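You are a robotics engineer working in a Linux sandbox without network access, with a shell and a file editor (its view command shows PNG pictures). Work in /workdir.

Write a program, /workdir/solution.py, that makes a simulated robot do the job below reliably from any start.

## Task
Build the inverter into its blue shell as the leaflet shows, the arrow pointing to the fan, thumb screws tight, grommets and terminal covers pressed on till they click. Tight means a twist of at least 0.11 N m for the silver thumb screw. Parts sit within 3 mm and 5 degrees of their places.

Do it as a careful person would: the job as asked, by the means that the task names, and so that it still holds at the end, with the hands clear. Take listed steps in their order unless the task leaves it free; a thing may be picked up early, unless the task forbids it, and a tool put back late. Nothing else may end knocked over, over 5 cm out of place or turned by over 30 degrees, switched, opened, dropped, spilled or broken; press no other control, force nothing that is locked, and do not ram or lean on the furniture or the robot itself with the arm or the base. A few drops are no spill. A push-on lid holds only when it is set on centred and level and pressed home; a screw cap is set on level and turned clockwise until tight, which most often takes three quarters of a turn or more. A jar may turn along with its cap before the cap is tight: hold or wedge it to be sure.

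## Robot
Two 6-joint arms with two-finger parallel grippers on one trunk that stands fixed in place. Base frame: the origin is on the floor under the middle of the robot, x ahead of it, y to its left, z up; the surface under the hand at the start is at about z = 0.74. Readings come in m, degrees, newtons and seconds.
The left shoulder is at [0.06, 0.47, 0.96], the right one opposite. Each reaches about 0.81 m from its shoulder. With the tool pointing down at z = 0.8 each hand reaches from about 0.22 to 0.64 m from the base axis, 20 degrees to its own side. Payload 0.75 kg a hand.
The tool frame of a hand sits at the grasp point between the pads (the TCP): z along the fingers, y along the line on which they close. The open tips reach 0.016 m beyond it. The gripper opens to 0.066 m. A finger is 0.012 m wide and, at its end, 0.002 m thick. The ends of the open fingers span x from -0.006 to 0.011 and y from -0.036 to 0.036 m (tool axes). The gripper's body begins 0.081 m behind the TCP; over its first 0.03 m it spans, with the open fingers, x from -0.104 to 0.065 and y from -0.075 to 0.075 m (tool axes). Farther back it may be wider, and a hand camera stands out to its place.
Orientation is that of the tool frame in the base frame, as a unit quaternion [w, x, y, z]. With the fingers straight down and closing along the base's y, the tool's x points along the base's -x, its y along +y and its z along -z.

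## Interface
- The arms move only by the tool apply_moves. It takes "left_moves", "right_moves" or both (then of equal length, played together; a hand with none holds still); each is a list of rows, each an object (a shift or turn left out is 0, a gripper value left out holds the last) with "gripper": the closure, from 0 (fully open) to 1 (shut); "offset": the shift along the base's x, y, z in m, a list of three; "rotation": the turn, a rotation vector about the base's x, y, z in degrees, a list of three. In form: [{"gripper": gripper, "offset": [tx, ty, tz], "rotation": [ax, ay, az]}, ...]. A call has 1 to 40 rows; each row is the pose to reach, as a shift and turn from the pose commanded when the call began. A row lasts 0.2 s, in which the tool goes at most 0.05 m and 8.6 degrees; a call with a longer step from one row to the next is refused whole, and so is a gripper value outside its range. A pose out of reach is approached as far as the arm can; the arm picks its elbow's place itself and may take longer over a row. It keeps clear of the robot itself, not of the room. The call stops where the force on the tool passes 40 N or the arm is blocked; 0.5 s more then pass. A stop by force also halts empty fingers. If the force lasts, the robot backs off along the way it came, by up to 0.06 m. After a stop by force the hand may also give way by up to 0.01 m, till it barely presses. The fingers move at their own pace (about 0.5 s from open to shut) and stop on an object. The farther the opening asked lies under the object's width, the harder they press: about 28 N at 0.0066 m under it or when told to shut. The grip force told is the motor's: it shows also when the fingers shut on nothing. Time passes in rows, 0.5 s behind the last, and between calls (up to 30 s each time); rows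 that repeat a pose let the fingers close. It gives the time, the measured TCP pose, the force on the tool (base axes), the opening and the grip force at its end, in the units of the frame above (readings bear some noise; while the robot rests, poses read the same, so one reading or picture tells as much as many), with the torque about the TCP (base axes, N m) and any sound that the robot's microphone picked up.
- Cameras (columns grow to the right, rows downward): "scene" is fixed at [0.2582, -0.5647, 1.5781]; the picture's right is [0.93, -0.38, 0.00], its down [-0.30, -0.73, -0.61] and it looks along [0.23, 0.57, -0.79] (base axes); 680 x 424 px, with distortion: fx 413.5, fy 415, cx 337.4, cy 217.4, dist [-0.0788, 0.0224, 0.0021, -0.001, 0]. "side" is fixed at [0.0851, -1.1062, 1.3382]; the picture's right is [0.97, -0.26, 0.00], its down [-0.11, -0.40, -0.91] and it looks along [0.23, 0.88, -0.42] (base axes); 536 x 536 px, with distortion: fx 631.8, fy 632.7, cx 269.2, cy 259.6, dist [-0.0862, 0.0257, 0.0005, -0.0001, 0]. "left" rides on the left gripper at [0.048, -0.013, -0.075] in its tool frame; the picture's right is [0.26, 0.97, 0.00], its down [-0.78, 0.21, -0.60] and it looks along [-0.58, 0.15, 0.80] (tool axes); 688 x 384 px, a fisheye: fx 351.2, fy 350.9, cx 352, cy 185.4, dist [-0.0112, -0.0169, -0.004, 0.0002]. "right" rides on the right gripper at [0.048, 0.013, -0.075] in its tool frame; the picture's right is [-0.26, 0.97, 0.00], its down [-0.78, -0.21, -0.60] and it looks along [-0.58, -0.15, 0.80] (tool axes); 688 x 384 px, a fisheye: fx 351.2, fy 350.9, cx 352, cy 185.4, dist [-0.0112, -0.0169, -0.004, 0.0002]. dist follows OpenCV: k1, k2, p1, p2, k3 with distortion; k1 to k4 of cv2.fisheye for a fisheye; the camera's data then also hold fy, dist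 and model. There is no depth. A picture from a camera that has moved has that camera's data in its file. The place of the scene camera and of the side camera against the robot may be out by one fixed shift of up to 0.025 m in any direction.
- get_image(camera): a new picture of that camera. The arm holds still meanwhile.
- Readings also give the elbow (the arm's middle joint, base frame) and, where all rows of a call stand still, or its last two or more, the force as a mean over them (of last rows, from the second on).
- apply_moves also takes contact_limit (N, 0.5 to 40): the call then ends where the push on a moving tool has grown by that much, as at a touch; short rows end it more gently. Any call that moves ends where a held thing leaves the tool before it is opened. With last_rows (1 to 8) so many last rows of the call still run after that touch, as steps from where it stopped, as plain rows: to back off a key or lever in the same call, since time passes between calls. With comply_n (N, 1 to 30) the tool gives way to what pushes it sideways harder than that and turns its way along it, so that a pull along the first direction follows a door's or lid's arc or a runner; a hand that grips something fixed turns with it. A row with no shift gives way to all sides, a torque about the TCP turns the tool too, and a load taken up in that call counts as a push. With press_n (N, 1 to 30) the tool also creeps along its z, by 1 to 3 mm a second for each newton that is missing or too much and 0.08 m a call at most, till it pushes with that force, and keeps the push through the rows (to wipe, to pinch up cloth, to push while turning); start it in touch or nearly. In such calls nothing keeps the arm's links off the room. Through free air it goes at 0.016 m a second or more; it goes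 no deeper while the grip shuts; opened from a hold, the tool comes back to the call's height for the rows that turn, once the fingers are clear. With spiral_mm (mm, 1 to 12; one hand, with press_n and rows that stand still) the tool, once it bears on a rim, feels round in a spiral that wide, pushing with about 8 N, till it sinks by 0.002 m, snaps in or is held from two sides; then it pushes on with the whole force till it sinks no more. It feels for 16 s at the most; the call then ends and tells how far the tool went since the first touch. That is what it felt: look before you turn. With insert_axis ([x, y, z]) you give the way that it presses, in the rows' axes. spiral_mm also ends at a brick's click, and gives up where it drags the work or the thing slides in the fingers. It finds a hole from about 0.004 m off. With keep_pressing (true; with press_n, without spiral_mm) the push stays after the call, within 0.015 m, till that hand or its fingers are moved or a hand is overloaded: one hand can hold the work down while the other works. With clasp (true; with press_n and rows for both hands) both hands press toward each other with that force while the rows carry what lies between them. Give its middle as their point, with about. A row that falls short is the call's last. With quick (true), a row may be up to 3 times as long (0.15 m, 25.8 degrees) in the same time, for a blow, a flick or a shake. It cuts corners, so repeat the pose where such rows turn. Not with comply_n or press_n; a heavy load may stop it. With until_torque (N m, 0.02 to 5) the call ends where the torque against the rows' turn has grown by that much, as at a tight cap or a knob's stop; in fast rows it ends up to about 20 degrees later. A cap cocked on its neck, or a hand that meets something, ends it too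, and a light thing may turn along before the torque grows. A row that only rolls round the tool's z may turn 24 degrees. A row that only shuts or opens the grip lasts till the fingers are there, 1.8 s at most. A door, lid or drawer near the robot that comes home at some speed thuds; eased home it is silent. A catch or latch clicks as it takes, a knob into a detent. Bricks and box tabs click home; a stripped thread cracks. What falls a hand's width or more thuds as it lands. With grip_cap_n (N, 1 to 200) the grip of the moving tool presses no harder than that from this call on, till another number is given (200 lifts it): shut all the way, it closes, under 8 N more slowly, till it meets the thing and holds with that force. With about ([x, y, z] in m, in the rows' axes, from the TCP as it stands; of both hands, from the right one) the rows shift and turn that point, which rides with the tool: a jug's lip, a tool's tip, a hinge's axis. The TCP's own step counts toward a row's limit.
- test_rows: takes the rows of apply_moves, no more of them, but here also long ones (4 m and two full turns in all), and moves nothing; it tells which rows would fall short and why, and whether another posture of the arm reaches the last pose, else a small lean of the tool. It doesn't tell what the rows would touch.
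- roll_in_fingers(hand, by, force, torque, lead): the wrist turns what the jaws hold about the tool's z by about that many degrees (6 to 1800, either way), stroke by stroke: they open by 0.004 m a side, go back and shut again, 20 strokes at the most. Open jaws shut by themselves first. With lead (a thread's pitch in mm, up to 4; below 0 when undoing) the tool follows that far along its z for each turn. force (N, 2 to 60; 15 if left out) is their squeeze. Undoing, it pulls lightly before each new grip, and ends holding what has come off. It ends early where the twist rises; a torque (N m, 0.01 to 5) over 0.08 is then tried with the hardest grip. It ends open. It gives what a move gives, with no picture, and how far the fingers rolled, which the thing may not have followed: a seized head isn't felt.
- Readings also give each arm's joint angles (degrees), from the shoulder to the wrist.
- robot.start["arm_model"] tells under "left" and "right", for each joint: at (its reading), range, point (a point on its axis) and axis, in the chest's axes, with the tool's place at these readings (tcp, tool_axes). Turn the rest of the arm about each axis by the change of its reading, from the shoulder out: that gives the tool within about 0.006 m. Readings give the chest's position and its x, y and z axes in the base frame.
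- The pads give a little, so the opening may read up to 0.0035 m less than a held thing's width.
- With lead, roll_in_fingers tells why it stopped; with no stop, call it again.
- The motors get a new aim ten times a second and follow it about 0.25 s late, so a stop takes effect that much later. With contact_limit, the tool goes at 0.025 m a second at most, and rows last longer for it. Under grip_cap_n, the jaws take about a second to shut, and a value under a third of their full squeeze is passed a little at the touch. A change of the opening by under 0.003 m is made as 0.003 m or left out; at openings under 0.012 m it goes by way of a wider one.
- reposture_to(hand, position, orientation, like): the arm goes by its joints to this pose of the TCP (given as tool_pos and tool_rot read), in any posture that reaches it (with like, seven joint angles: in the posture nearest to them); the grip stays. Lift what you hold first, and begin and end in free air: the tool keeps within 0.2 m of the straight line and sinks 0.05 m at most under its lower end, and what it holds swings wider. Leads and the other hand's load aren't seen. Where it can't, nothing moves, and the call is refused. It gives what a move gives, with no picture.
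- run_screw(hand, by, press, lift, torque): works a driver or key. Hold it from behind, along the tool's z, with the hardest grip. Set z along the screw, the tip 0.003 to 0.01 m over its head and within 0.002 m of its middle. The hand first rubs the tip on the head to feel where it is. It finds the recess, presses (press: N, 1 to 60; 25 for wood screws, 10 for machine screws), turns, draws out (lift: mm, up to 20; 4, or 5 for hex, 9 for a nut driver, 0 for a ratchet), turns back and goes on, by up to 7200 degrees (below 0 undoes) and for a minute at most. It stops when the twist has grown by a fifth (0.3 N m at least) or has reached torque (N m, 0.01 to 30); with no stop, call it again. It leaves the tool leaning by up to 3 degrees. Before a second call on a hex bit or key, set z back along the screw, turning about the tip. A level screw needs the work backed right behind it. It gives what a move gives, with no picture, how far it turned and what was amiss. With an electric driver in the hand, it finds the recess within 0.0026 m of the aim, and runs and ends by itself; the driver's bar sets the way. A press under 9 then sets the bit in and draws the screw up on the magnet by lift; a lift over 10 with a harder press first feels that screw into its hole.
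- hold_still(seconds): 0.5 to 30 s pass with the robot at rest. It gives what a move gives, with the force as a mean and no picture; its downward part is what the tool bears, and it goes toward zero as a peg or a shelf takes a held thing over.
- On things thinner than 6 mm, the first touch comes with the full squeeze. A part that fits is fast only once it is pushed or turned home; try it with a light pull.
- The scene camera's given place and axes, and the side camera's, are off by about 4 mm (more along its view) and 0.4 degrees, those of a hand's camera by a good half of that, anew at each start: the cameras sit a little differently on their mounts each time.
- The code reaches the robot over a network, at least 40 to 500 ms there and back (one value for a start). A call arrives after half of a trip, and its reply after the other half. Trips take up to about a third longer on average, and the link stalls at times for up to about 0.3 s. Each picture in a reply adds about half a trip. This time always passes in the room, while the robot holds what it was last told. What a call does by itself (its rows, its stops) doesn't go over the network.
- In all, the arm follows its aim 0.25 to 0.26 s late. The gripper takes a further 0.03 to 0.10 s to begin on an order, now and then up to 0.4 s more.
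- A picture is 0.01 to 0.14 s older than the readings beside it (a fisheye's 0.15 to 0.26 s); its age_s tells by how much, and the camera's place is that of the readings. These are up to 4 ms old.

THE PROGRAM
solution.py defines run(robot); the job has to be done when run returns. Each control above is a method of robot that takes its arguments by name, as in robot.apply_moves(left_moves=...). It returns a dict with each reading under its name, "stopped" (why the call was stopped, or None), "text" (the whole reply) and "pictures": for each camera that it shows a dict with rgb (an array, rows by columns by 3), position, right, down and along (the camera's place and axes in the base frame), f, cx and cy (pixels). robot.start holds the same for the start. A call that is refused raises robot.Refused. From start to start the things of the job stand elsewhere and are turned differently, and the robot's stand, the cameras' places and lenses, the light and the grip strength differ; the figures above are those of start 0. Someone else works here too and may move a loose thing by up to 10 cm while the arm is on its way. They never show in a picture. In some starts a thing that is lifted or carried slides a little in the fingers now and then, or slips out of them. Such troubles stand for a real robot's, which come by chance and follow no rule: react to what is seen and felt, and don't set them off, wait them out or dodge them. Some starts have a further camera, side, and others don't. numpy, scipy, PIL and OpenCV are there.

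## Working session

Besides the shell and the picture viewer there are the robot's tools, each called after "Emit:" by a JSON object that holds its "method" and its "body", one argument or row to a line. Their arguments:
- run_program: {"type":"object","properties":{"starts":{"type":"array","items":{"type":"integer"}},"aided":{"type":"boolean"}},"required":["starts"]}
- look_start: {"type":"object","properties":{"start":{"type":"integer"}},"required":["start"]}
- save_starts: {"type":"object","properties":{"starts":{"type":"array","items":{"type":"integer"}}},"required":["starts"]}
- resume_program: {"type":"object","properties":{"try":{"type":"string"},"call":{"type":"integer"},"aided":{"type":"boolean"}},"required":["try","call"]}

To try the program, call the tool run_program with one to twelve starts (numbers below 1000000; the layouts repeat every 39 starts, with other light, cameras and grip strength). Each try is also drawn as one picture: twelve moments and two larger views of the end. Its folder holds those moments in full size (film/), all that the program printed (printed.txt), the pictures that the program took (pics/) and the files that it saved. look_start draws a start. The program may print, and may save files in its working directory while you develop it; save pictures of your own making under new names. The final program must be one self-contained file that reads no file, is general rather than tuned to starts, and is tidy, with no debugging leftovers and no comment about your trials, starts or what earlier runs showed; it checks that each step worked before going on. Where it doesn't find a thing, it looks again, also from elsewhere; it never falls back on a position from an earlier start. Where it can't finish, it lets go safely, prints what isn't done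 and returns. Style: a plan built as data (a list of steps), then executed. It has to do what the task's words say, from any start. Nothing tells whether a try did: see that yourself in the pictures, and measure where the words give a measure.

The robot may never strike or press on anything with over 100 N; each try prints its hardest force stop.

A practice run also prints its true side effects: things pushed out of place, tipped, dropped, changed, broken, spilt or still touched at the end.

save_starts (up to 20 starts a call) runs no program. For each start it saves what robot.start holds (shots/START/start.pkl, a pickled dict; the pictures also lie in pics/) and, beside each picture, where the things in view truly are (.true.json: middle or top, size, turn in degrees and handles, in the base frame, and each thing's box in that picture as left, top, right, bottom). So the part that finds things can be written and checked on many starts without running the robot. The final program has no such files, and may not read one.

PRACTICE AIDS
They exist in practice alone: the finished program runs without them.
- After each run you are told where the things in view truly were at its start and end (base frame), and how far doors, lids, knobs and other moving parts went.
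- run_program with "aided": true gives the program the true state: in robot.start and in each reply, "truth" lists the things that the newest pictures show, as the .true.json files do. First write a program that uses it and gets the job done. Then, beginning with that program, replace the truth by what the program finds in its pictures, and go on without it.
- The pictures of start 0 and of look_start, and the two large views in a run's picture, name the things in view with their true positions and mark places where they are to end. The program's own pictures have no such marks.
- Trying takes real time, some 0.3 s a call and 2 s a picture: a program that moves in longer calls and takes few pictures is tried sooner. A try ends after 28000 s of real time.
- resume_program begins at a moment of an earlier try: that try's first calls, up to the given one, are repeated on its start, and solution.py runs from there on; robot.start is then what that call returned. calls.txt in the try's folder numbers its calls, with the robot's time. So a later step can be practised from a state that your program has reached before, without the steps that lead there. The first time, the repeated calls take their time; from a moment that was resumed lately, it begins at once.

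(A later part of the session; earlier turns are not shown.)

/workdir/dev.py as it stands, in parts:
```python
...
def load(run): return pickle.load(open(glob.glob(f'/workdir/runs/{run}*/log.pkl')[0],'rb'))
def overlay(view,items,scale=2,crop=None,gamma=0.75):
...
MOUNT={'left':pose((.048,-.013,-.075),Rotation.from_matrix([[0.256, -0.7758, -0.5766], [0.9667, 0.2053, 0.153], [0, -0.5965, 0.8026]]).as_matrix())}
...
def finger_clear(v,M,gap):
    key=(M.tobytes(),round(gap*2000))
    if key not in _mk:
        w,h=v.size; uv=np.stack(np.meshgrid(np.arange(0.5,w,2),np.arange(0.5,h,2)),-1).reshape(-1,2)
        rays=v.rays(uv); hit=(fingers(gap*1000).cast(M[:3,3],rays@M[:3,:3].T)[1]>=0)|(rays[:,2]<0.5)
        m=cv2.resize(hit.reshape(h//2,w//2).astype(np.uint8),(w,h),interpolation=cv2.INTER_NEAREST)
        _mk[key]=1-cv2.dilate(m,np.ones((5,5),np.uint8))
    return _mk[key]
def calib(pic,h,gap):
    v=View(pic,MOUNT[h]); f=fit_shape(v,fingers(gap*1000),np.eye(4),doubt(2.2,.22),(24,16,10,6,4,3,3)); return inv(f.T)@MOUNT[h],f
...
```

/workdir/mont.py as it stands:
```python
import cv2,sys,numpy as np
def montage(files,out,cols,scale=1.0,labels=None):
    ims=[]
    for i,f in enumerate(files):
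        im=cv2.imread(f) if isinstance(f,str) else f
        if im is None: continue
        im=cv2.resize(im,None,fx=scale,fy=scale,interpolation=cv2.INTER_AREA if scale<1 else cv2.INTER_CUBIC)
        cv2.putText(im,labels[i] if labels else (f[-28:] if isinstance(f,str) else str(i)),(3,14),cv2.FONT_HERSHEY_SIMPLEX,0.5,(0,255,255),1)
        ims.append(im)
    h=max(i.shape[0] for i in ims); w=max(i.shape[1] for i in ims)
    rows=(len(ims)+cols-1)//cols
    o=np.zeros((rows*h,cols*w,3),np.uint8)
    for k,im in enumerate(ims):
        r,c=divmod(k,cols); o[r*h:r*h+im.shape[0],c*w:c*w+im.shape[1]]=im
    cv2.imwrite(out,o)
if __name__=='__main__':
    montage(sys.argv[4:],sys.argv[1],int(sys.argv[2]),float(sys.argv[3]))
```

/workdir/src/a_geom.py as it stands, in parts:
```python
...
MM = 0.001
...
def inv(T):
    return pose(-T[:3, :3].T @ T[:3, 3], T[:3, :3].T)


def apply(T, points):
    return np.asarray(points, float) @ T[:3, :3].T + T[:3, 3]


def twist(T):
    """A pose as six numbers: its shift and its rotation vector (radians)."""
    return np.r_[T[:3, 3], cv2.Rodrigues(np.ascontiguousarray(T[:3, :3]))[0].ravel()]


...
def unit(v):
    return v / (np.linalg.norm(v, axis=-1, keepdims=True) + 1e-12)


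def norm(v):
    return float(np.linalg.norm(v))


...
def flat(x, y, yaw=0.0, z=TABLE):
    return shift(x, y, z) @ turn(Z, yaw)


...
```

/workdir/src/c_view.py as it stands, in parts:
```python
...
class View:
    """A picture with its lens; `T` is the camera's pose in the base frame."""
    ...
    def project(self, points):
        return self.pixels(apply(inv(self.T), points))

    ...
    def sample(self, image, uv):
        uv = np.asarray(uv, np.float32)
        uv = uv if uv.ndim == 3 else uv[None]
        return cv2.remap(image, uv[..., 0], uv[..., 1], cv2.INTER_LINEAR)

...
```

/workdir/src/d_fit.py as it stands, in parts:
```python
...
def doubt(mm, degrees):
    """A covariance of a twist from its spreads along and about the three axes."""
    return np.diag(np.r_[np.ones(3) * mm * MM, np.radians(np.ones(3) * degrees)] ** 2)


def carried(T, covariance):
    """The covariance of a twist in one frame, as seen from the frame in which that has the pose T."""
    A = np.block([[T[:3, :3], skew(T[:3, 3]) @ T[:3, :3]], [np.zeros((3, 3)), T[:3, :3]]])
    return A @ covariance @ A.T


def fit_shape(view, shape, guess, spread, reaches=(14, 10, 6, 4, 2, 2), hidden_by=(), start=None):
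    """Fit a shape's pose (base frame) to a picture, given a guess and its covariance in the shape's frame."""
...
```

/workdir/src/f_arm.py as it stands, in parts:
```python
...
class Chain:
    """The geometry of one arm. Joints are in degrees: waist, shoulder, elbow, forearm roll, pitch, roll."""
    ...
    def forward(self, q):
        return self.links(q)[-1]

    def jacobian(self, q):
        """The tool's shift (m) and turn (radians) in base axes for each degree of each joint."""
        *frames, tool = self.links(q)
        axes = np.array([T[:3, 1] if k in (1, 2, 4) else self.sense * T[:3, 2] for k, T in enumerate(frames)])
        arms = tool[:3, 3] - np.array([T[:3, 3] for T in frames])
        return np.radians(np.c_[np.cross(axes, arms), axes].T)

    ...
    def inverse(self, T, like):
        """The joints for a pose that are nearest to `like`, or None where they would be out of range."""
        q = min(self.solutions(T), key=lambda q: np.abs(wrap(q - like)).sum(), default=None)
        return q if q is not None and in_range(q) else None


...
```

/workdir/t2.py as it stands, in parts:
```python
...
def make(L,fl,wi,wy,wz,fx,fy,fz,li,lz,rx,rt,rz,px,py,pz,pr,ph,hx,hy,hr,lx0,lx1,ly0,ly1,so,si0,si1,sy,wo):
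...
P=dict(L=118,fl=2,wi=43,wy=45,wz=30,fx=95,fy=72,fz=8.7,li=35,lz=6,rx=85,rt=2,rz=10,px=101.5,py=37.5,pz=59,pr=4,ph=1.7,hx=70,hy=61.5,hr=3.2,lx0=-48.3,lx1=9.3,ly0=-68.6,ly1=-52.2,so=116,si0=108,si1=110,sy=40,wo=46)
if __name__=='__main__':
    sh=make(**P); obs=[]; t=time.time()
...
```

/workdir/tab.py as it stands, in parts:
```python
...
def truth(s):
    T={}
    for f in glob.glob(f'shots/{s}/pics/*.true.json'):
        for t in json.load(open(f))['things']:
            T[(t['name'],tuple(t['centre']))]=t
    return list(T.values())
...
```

```bash
cd /workdir; cat > t6.py <<'E'
from dev import *
for run in ('010_start0','010_start8','010_start15'):
    L=[l for l in load(run) if l['tag']=='press']; c=Chain('right')
    tau=np.array([c.jacobian(l['q']).T@np.r_[l['r']['right_mean force'],l['r']['right_moment']]*57.3 for l in L]); d=np.array([l['q']-l['aim'] for l in L])
    if run=='010_start0':
        for l,t,x in zip(L,tau,d): print(l.get('j'),x,t,np.array(l['r']['right_mean force']),c.forward(l['q'])[:3,3]*1000)
    print(run,[np.polyfit(d[:,j],tau[:,j],1).round(2) for j in range(6)])
E
python t6.py
```

```text
None [-0.17 -0.59 -0.32  0.18  0.61 -0.3 ] [ -0.32 -10.11  -6.05  -0.09  -0.71  -0.01] [ 5.2  -0.52 17.38] [ 598.92 -460.2   755.6 ]
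0 [-0.52 -0.69 -0.15  0.06  0.41 -0.08] [ -1.   -10.16  -6.13  -0.33  -0.76  -0.01] [ 5.44 -1.78 17.39] [ 598.91 -460.11  755.7 ]
0 [-0.77 -0.71 -0.12 -0.34  0.42  0.15] [-2.02 -6.91 -1.9  -0.61  1.22  0.12] [-6.27 -3.65 15.12] [ 598.82 -459.9   755.8 ]
0 [-0.02 -0.71 -0.12 -0.24  0.42  0.07] [-0.19 -6.86 -2.09 -0.19  1.05 -0.05] [-5.41 -0.55 14.71] [ 598.82 -460.    755.8 ]
0 [ 0.36 -0.7  -0.14 -0.21  0.44  0.02] [ 0.45 -7.38 -2.83  0.06  0.69 -0.06] [-3.25  0.67 14.99] [ 598.82 -460.1   755.8 ]
0 [ 0.59 -0.7  -0.13  0.29  0.43 -0.26] [ 1.35 -5.86 -0.71  0.39  1.72 -0.04] [-9.45  2.25 14.15] [ 598.83 -460.2   755.8 ]
0 [-0.15 -0.66 -0.21  0.16  0.56 -0.03] [-0.2  -5.45 -0.2  -0.03  1.98  0.  ] [-10.63  -0.57  13.87] [ 598.71 -460.1   755.8 ]
1 [-0.12 -0.84 -0.26  0.04  0.59  0.06] [-0.32 -7.66 -3.   -0.07  0.75  0.04] [-2.78 -0.57 15.6 ] [ 598.81 -460.1   755.8 ]
1 [-0.11 -1.06 -0.19  0.03  0.44  0.07] [ -0.47 -10.26  -5.54  -0.13  -0.24   0.02] [ 2.69 -0.78 18.56] [ 598.93 -460.1   755.6 ]
1 [-0.1  -0.63 -0.28  0.04  0.61  0.08] [-0.29 -5.45 -0.14 -0.04  2.03  0.04] [-10.93  -0.66  13.94] [ 598.82 -460.    755.8 ]
1 [-0.11 -0.46 -0.2   0.03  0.47  0.07] [-0.23 -8.35 -4.48 -0.05 -0.13 -0.  ] [ 2.18 -0.38 15.23] [ 598.93 -460.1   755.7 ]
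1 [-0.11 -0.29 -0.16  0.03  0.46  0.07] [-0.17 -7.98 -4.25 -0.07 -0.17  0.01] [ 1.77 -0.27 14.47] [ 598.83 -460.1   755.8 ]
1 [-0.08 -0.74 -0.04 -0.08  0.28  0.15] [ -0.22 -10.03  -5.81  -0.09  -0.55  -0.  ] [ 4.3  -0.33 17.56] [ 598.93 -460.1   755.7 ]
2 [-0.11 -0.78 -0.11  0.03  0.22  0.07] [-0.27 -9.59 -4.83 -0.18  0.03 -0.02] [ 0.96 -0.52 17.84] [ 598.82 -460.1   755.7 ]
2 [-0.07 -0.78 -0.27 -0.08  0.26  0.17] [-0.41 -7.16 -2.08 -0.12  1.07  0.  ] [-6.49 -0.89 15.33] [ 598.74 -460.    755.8 ]
2 [-0.07 -0.72 -0.1  -0.08  0.39  0.17] [-0.32 -6.27 -1.   -0.18  1.69 -0.03] [-8.85 -0.81 14.83] [ 598.81 -460.    755.8 ]
2 [-0.07 -0.71  0.03 -0.08  0.41  0.17] [-0.35 -6.09 -0.73 -0.14  1.8   0.03] [-9.73 -0.78 14.71] [ 598.82 -460.    755.8 ]
2 [-0.08 -0.68  0.13 -0.07  0.43  0.14] [-0.39 -7.2  -2.66 -0.03  0.92  0.09] [-3.01 -0.62 15.08] [ 598.92 -460.1   755.7 ]
2 [-0.11 -0.69 -0.14  0.03  0.42  0.07] [-0.14 -7.41 -2.18 -0.09  1.16 -0.01] [-6.29 -0.39 15.96] [ 598.82 -460.1   755.7 ]
3 [-0.2  -0.68 -0.16 -0.46  0.43 -0.14] [-0.78 -9.01 -4.76 -0.4  -0.1  -0.01] [ 2.01 -1.43 16.5 ] [ 598.92 -460.1   755.7 ]
3 [-0.28 -0.7  -0.11 -0.96  0.4   0.01] [-1.21 -9.45 -5.46 -0.55 -0.54 -0.08] [ 3.95 -2.33 16.51] [ 598.82 -460.1   755.7 ]
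3 [-0.16 -0.74 -0.04  0.17  0.27  0.07] [-0.18 -8.81 -4.65  0.02 -0.11  0.04] [ 1.91 -0.23 16.13] [ 598.93 -460.1   755.7 ]
3 [ 0.11 -0.75 -0.04  0.15  0.29  0.36] [ 0.37 -7.57 -2.45  0.19  1.08  0.07] [-5.25  0.72 16.09] [ 598.93 -459.9   755.8 ]
3 [ 0.3  -0.7  -0.15  0.36  0.44  0.24] [ 0.9  -6.45 -1.94  0.38  1.1   0.06] [-4.92  1.68 14.05] [ 598.91 -459.8   755.9 ]
3 [ 0.04 -0.66 -0.24 -0.36  0.58  0.06] [-0.33 -5.14  0.01 -0.19  2.02 -0.02] [-10.92  -0.86  13.34] [ 598.8 -459.9  755.9]
4 [ 0.04 -0.63 -0.29 -0.36  0.38  0.06] [-0.26 -5.4  -0.23 -0.14  1.92 -0.02] [-10.51  -0.71  13.65] [ 598.82 -459.9   755.9 ]
4 [-0.03 -0.63 -0.29 -0.2   0.13 -0.08] [-0.09 -7.13 -3.5  -0.14 -0.06 -0.07] [-0.26 -0.3  13.11] [ 598.82 -460.    755.9 ]
4 [-0.03 -0.61 -0.32 -0.2   0.63 -0.09] [-0.2  -6.51 -2.12 -0.15  0.92 -0.01] [-4.45 -0.48 13.8 ] [ 598.92 -460.    755.8 ]
4 [-0.04 -0.74 -0.04 -0.2   0.53  0.01] [ -0.18 -10.05  -5.78  -0.07  -0.51   0.03] [ 4.16 -0.21 17.66] [ 598.93 -460.11  755.7 ]
4 [-0.03 -0.67 -0.17 -0.19  0.93  0.01] [-0.25 -5.49  1.02 -0.08  3.04  0.04] [-15.7   -0.69  15.93] [ 598.92 -460.01  755.7 ]
4 [-0.06 -0.69 -0.16 -0.09  0.44 -0.06] [-0.3  -7.22 -2.15 -0.21  1.12 -0.04] [-6.01 -0.75 15.51] [ 598.92 -460.    755.8 ]
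5 [-0.06 -0.69 -0.17 -0.1   0.44 -0.44] [-0.34 -8.67 -4.71 -0.21 -0.23 -0.05] [ 2.43 -0.68 15.63] [ 598.92 -460.    755.8 ]
5 [-0.05 -0.71 -0.11 -0.09  0.34 -0.61] [-0.16 -6.87 -1.84 -0.18  1.28 -0.1 ] [-6.38 -0.6  15.16] [ 599.04 -459.9   755.8 ]
5 [-0.07 -0.68 -0.17 -0.07  0.43  0.15] [-0.31 -9.05 -4.96 -0.12 -0.26  0.05] [ 2.7  -0.43 16.27] [ 598.92 -460.    755.7 ]
5 [-0.12 -0.75 -0.03  0.04  0.28  0.34] [-0.4  -8.98 -4.98 -0.14 -0.33  0.06] [ 2.84 -0.58 16.04] [ 598.93 -460.1   755.8 ]
5 [-0.13 -0.75 -0.03  0.03  0.28  0.27] [-0.5  -8.05 -3.65 -0.19  0.32  0.02] [-1.01 -0.91 15.54] [ 598.94 -460.2   755.8 ]
5 [-0.11 -0.74 -0.06  0.06  0.29 -0.3 ] [-0.42 -8.1  -3.59 -0.17  0.42 -0.03] [-1.26 -0.85 15.82] [ 599.03 -460.01  755.8 ]
010_start0 [array([ 2.32, -0.11]), array([ 3.02, -5.59]), array([-3.32, -3.52]), array([ 0.58, -0.07]), array([ 2.84, -0.55]), array([ 0.15, -0.  ])]
010_start8 [array([ 2.39, -0.03]), array([ 3.03, -5.82]), array([-0.59, -2.8 ]), array([0.72, 0.11]), array([0.38, 0.92]), array([0.13, 0.01])]
010_start15 [array([2.48, 0.11]), array([ 4.93, -4.56]), array([-2.11, -3.69]), array([0.83, 0.03]), array([ 1.72, -0.01]), array([ 0.18, -0.01])]
```

```bash
cd /workdir
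cat > dev2.py <<'E'
from dev import *
def start_pic(run,h):
    d=glob.glob(f'/workdir/runs/{run}*/pics/000_{h}.png')[0]; p=json.load(open(d[:-3]+'json')); p['rgb']=cv2.imread(d)[:,:,::-1].copy(); return p
def views2(run):
    out=[]; M={h:calib(start_pic(run,h),h,.066)[0] for h in MOUNT}
    for l in load(run):
        if 'pic' not in l: continue
        h=l['h']; v=View(l['pic']); v.tool=v.T@inv(MOUNT[h]); v.M=M[h]; v.T=v.tool@M[h]; v.clear=finger_clear(v,M[h],l['r'][h+'_finger_gap']); v.hand=h; v.q=Chain(h).inverse(v.tool,l['q']); v.tag=l['tag']; v.truth=l.get('truth'); v.run=run
        if v.q is None: v.q=l['q']
        out.append(v)
    return out
def crop_at(v,p,half=50,scale=3,items=()):
    u,w=np.clip(v.project(np.array(p)).astype(int),half,v.size-half)
    return overlay(v,items,scale,(u-half,w-half,u+half,w+half))
E
cat > t8.py <<'E'
from dev2 import *
from t2 import make
sh=make(**pickle.load(open('Pshell.pkl','rb')))
ALL=[]
for run in ('010_start0','010_start8','010_start15'):
    V=views2(run)
    for h in MOUNT:
        c=Chain(h); H=np.diag(1/np.array([1,.3,.4,2.5,1.2,2.5])**2); b=np.zeros(6)
        for v in V:
            if v.hand!=h or v.tag!='lower': continue
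            S=flat(*v.truth['centre'][:2],v.truth['yaw']); f=fit_shape(v,sh,S,carried(inv(S)@v.tool,doubt(5,3)),(40,30,20,14,10,6,4,2,2))
            if f.cover<.45: continue
            e=twist(inv(v.tool)@S@inv(f.T)@v.tool); R=v.tool[:3,:3]; y=np.r_[R@e[:3],R@e[3:]]; W=np.linalg.inv(doubt(1,.35)); J=c.jacobian(v.q); H+=J.T@W@J; b+=J.T@W@y
        th=np.linalg.solve(H,b); print(run,h,th)
        for v in V:
            if v.hand==h: v.tool=c.forward(v.q+th); v.T=v.tool@v.M; v.__dict__.pop('colour',None)
    ALL+=V
pickle.dump(ALL,open('V010.pkl','wb'))
for tag in ('screw','grommet','cover'):
    W=[v for v in ALL if v.tag==tag]; print(tag,len(W))
    montage([crop_at(v,v.truth['centre'],55,2) for v in W[:(36 if tag=='screw' else 18)]],f'v/{tag}.png',9)
montage([np.vstack([cv2.imread(f'v/{t}.png') for t in ('screw','grommet','cover')])],'v/a.png',1)
E
python t8.py
```

```text
010_start0 left [ 0.61  1.04 -1.64 -2.88  2.09 -0.79]
010_start0 right [-1.03  0.01 -0.01  2.14  0.73  4.46]
010_start8 left [-1.79  0.14 -0.59  4.22  1.77 -0.27]
010_start8 right [-0.51 -0.56  0.79  1.78 -0.71 -2.63]
010_start15 left [ 0.11  0.17 -0.86 -1.02  1.15 -1.88]
010_start15 right [ 0.41 -0.27  0.55 -0.81 -1.11  1.46]
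screw 13
grommet 24
cover 4
```

View /workdir/v/a.png

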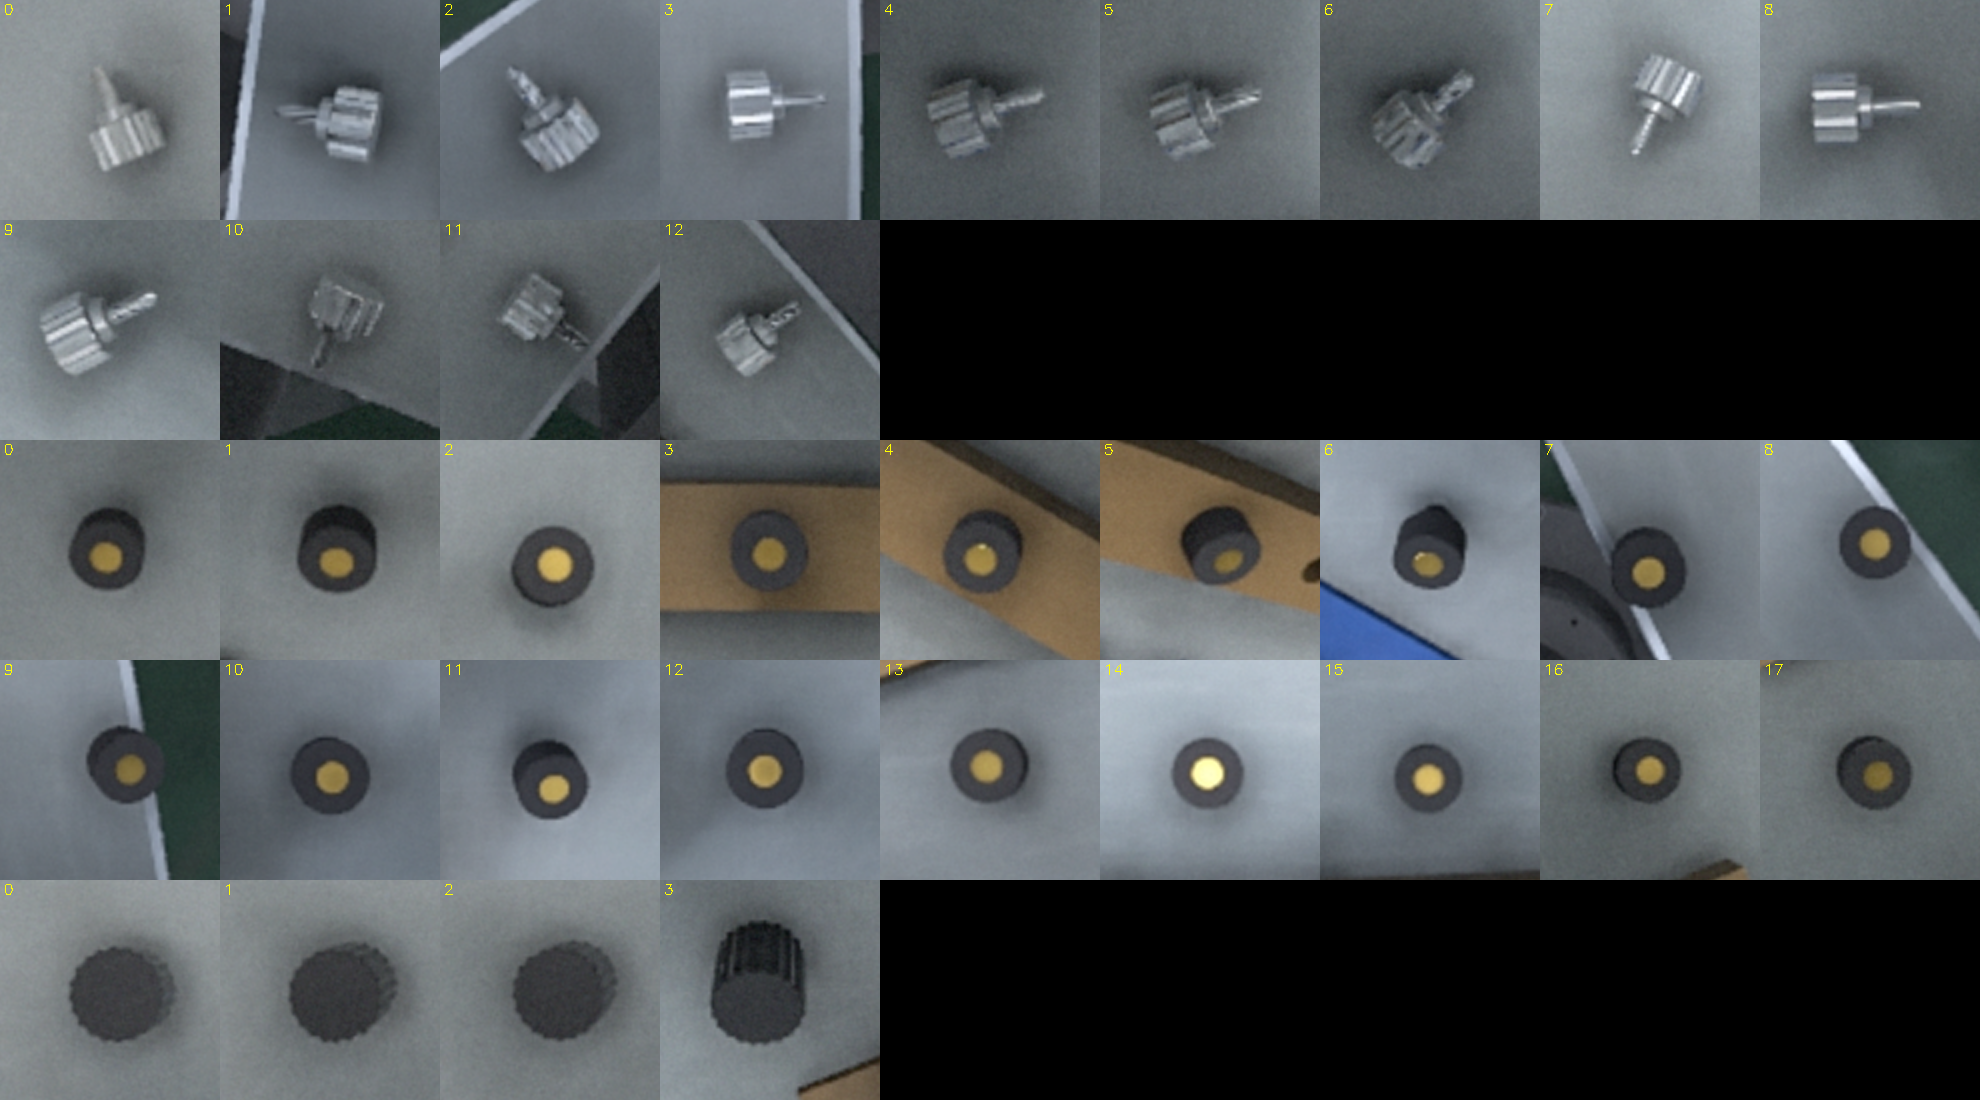

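```bash
cd /workdir; cat > t9.py <<'E'
from dev2 import *
ALL=pickle.load(open('V010.pkl','rb'))
def frame(t): return flat(*t['centre'][:2],t['yaw'])
def rect(v,F,o,ax,ay,x,y,res=5,gamma=.6):
    xs=np.arange(x[0],x[1],1/res); ys=np.arange(y[1],y[0],-1/res); P=np.array(o)+xs[None,:,None]*np.array(ax)+ys[:,None,None]*np.array(ay)
    uv=v.project(apply(F,P*MM)).astype(np.float32); im=cv2.remap(v.rgb[:,:,::-1].copy(),uv[...,0],uv[...,1],cv2.INTER_CUBIC); im=(255*(im/255.)**gamma).astype(np.uint8)
    for a in range(-200,200,10):
        for b in range(-200,200,10):
            if x[0]<a<x[1] and y[0]<b<y[1]: cv2.circle(im,(int((a-x[0])*res),int((y[1]-b)*res)),1,(0,255,255),-1)
        if x[0]<a<x[1]: cv2.putText(im,str(a),(int((a-x[0])*res)-10,im.shape[0]-4),0,.35,(0,255,0),1)
        if y[0]<a<y[1]: cv2.putText(im,str(a),(1,int((y[1]-a)*res)+4),0,.35,(0,255,0),1)
    return im
def best(tags,Ff,normal,centre,n=3):
    out=[]
    for v in ALL:
        if v.tag not in tags: continue
        F=Ff(v); c=apply(F,np.array(centre)*MM); d=v.T[:3,3]-c; uv=v.project(c+np.random.default_rng(0).uniform(-.03,.03,(40,3)))
        ok=((uv>0)&(uv<v.size-1)).all(1); vis=(v.sample(v.clear,uv)[0]*ok).mean()
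        out.append((unit(d)@F[:3,:3]@normal*vis**2/norm(d)**.3,len(out),v))
    return [o[2] for o in sorted(out,reverse=True)[:n]]
TR={r:pickle.load(open(f'runs/{r}/truth.pkl','rb')) for r in ('010_start0','010_start8','010_start15')}
def FR(key): return lambda v: frame([t for t in TR[v.run] if key in t['name']][0])
if __name__=='__main__':
    print([t for t in TR['010_start0'] if 'end' in t['name']])
    ims=[]
    for key in ('fan','outlet'):
        for nrm in ((0,1,.3),(0,-1,.3),(0,0,1)):
            for v in best(('fan','outlet'),FR(key),np.array(nrm),(0,0,35),2): ims.append(crop_at(v,apply(FR(key)(v),[0,0,.035]),120,2))
    montage(ims,'v/a.png',4)
E
python t9.py
```

```text
[{'name': 'black fan end', 'centre': [0.52, -0.199, 0.771], 'size': [0.085, 0.055, 0.039], 'yaw': 180.0, 'tilt': 88, 'foot_top_z': [0.742, 0.799]}, {'name': 'black outlet end', 'centre': [0.52, -0.27, 0.77], 'size': [0.085, 0.055, 0.024], 'yaw': 0.0, 'tilt': 87, 'foot_top_z': [0.742, 0.798]}]
```

View /workdir/v/a.png

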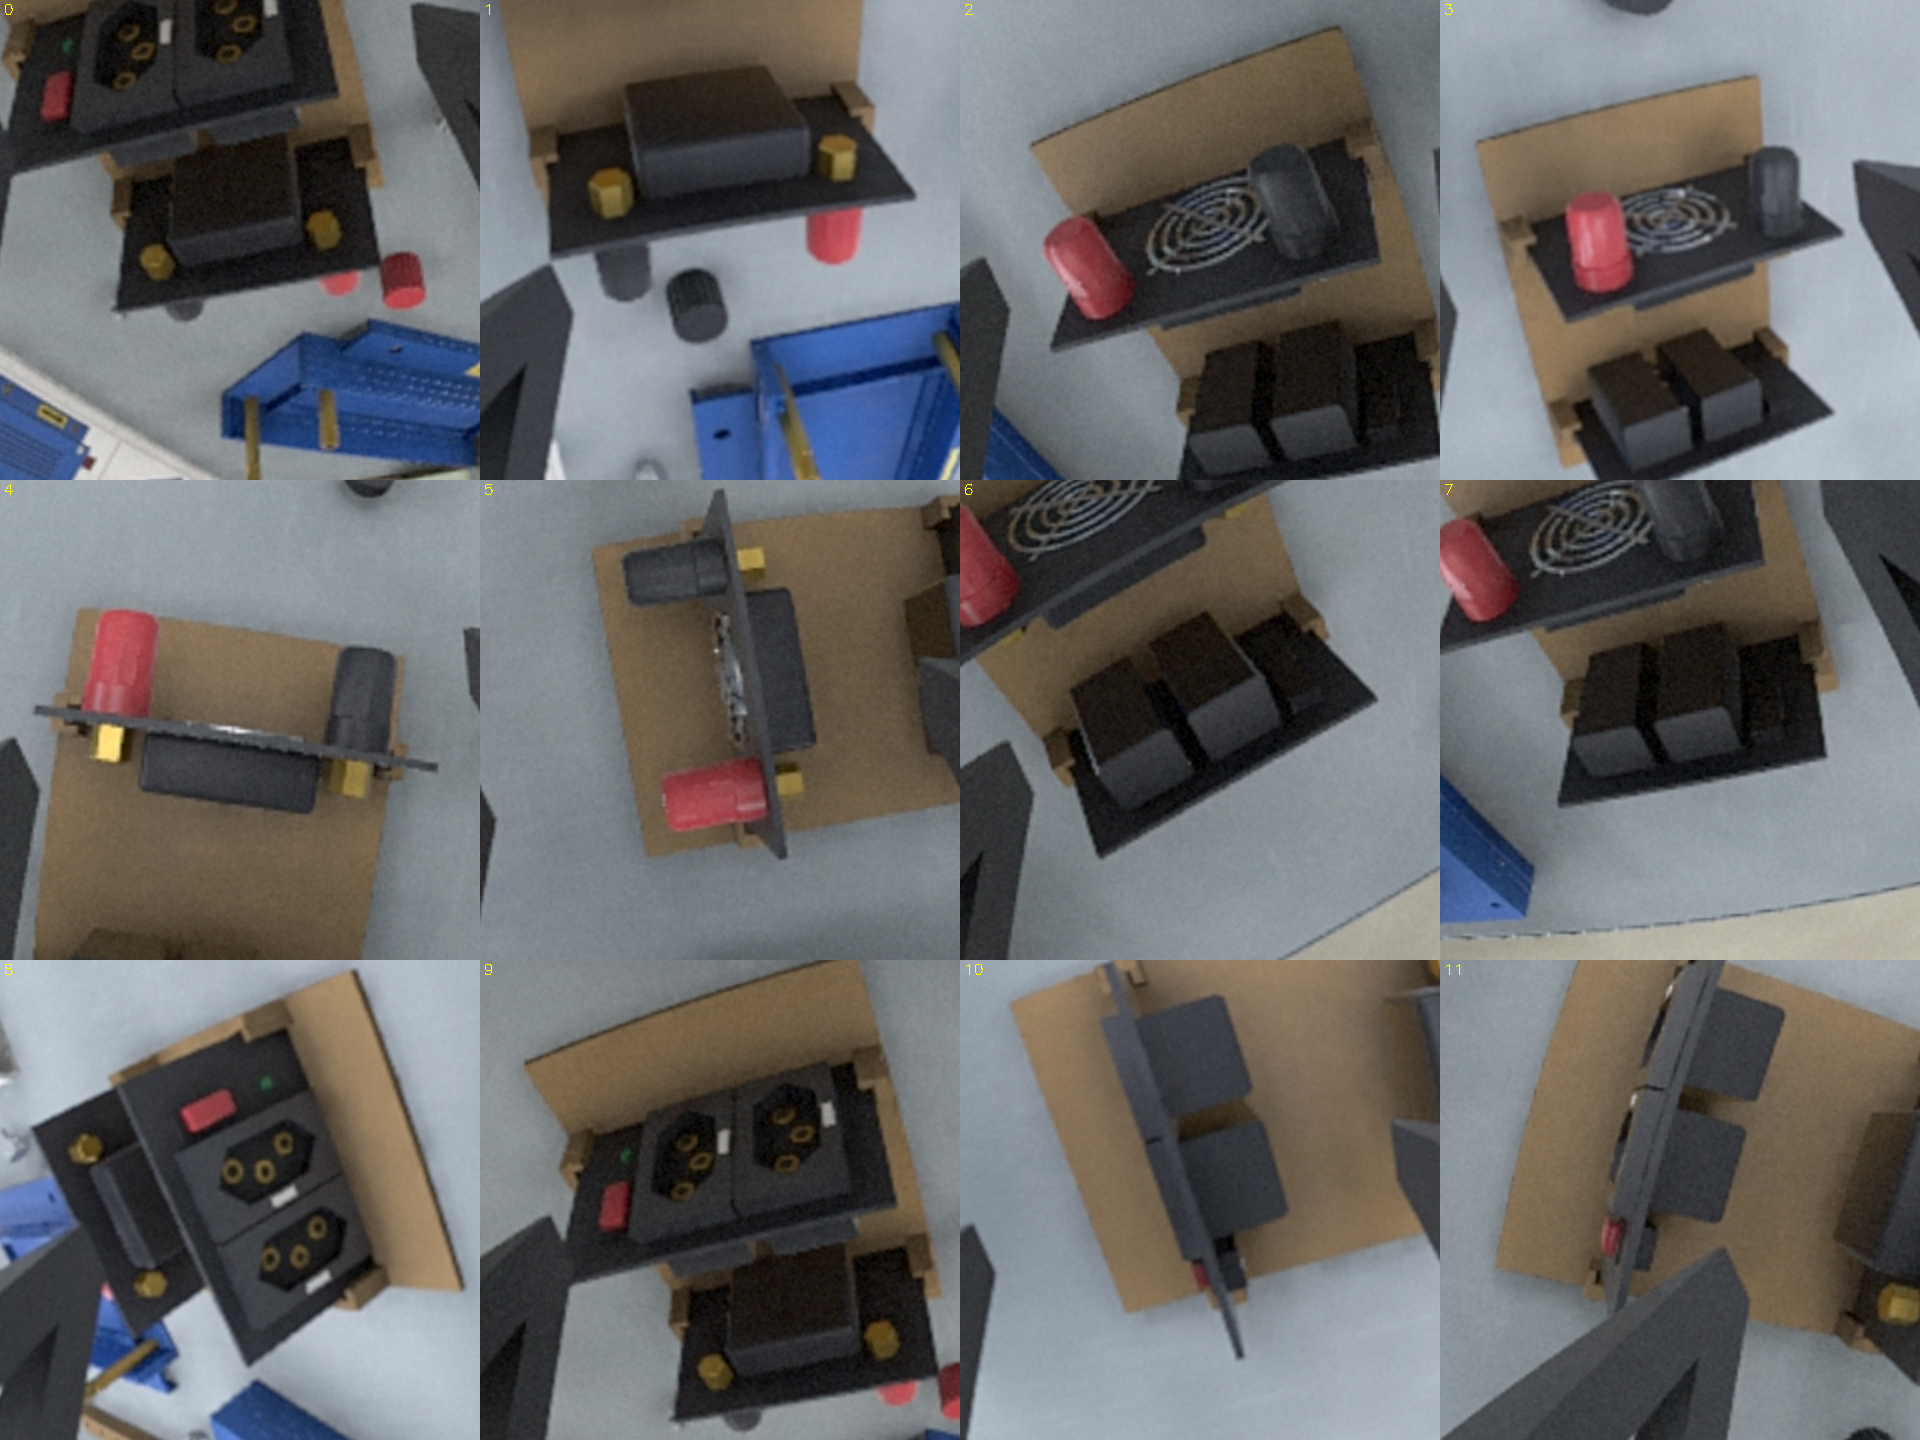

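```bash
cd /workdir; cat > t10.py <<'E'
from t9 import *
ims=[]
def add(key,tags,nrm,o,ax,ay,x,y,n=1,res=5,c=(0,0,35),k=0):
    for v in best(tags,FR(key),unit(np.array(nrm,float)),c,n+k)[k:]: ims.append(rect(v,FR(key)(v),o,ax,ay,x,y,res))
if __name__=='__main__':
    E=('fan','outlet')
    add('fan',E,(0,0,1),(0,0,44),X,Y,(-55,55),(-35,35))
    add('fan',E,(0,0,1),(0,0,57),X,Y,(-55,55),(-35,35))
    add('fan',E,(0,1,.3),(0,8,0),X,Z,(-55,55),(-5,65))
    add('fan',E,(0,-1,.3),(0,5,0),X,Z,(-55,55),(-5,65))
    add('fan',E,(0,1,.3),(0,18,0),X,Z,(-55,55),(-5,65))
    add('fan',E,(0,-1,.3),(0,-19,0),X,Z,(-55,55),(-5,65))
    add('outlet',E,(0,0,1),(0,0,57),X,Y,(-55,55),(-35,35))
    add('outlet',E,(0,0,1),(0,0,47),X,Y,(-55,55),(-35,35),2)
    add('outlet',E,(0,-1,.3),(0,-9,0),X,Z,(-55,55),(-5,65),2)
    add('outlet',E,(0,1,.3),(0,11,0),X,Z,(-55,55),(-5,65))
    montage(ims,'v/a.png',3)
E
python t10.py
```

```text
(no output)
```

View /workdir/v/a.png

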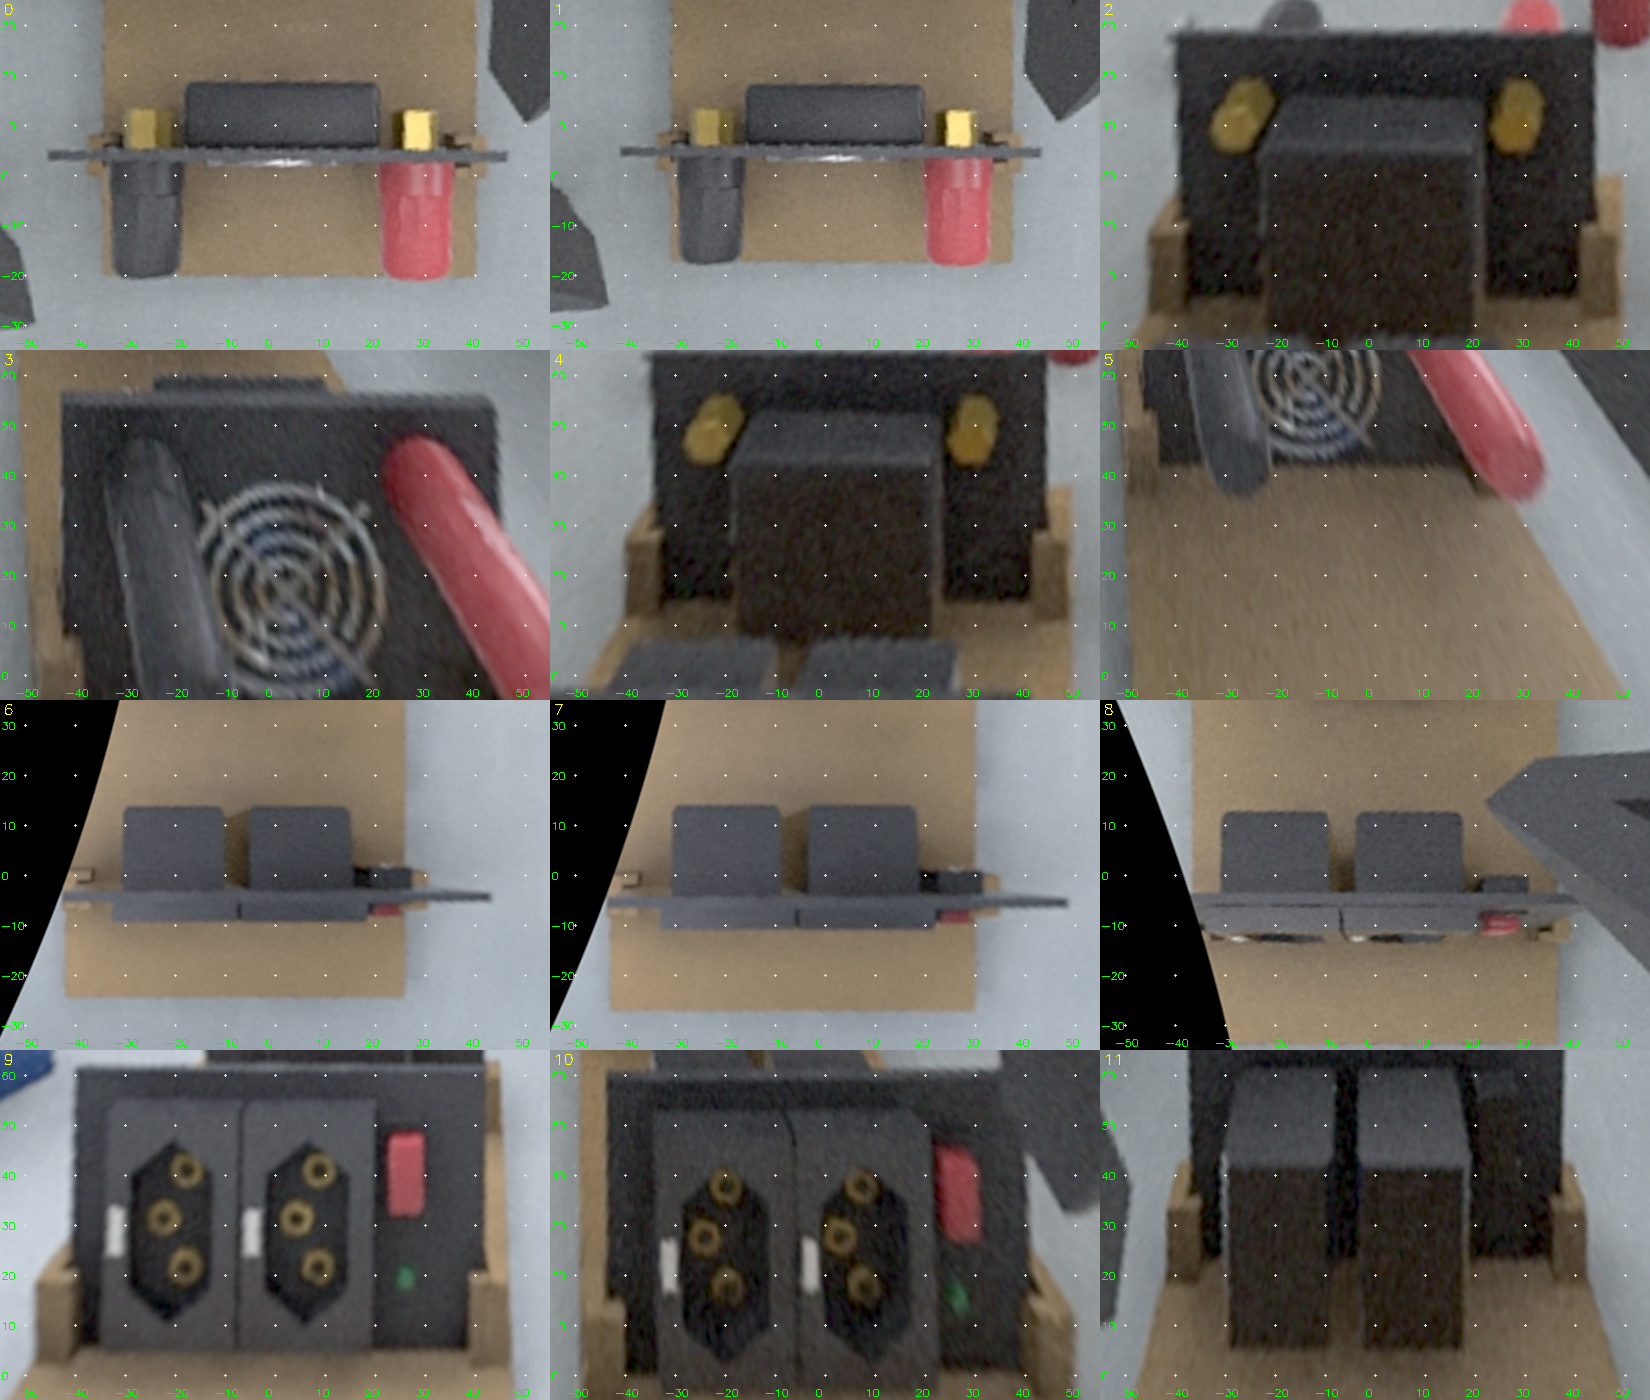

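```bash
cd /workdir; cat > t11.py <<'E'
from t10 import *
B=('board',)
k=dict(res=4.2,c=(0,0,25))
add('board',B,(0,0,1),(0,0,4),Y,-X,(-100,100),(-55,55),2,**k)
add('board',B,(0,0,1),(0,0,47),Y,-X,(-100,100),(-55,55),2,**k)
add('board',B,(-1,0,.5),(-3,0,0),Y,Z,(-100,100),(-25,85),1,**k)
add('board',B,(1,0,.5),(40,0,0),Y,Z,(-100,100),(-25,85),1,**k)
add('board',B,(0,1,.5),(0,60,0),X,Z,(-100,100),(-25,85),1,**k)
add('board',B,(0,-1,.5),(0,-5,0),X,Z,(-100,100),(-25,85),1,**k)
montage(ims,'v/a.png',2)
E
python t11.py
```

```text
(no output)
```

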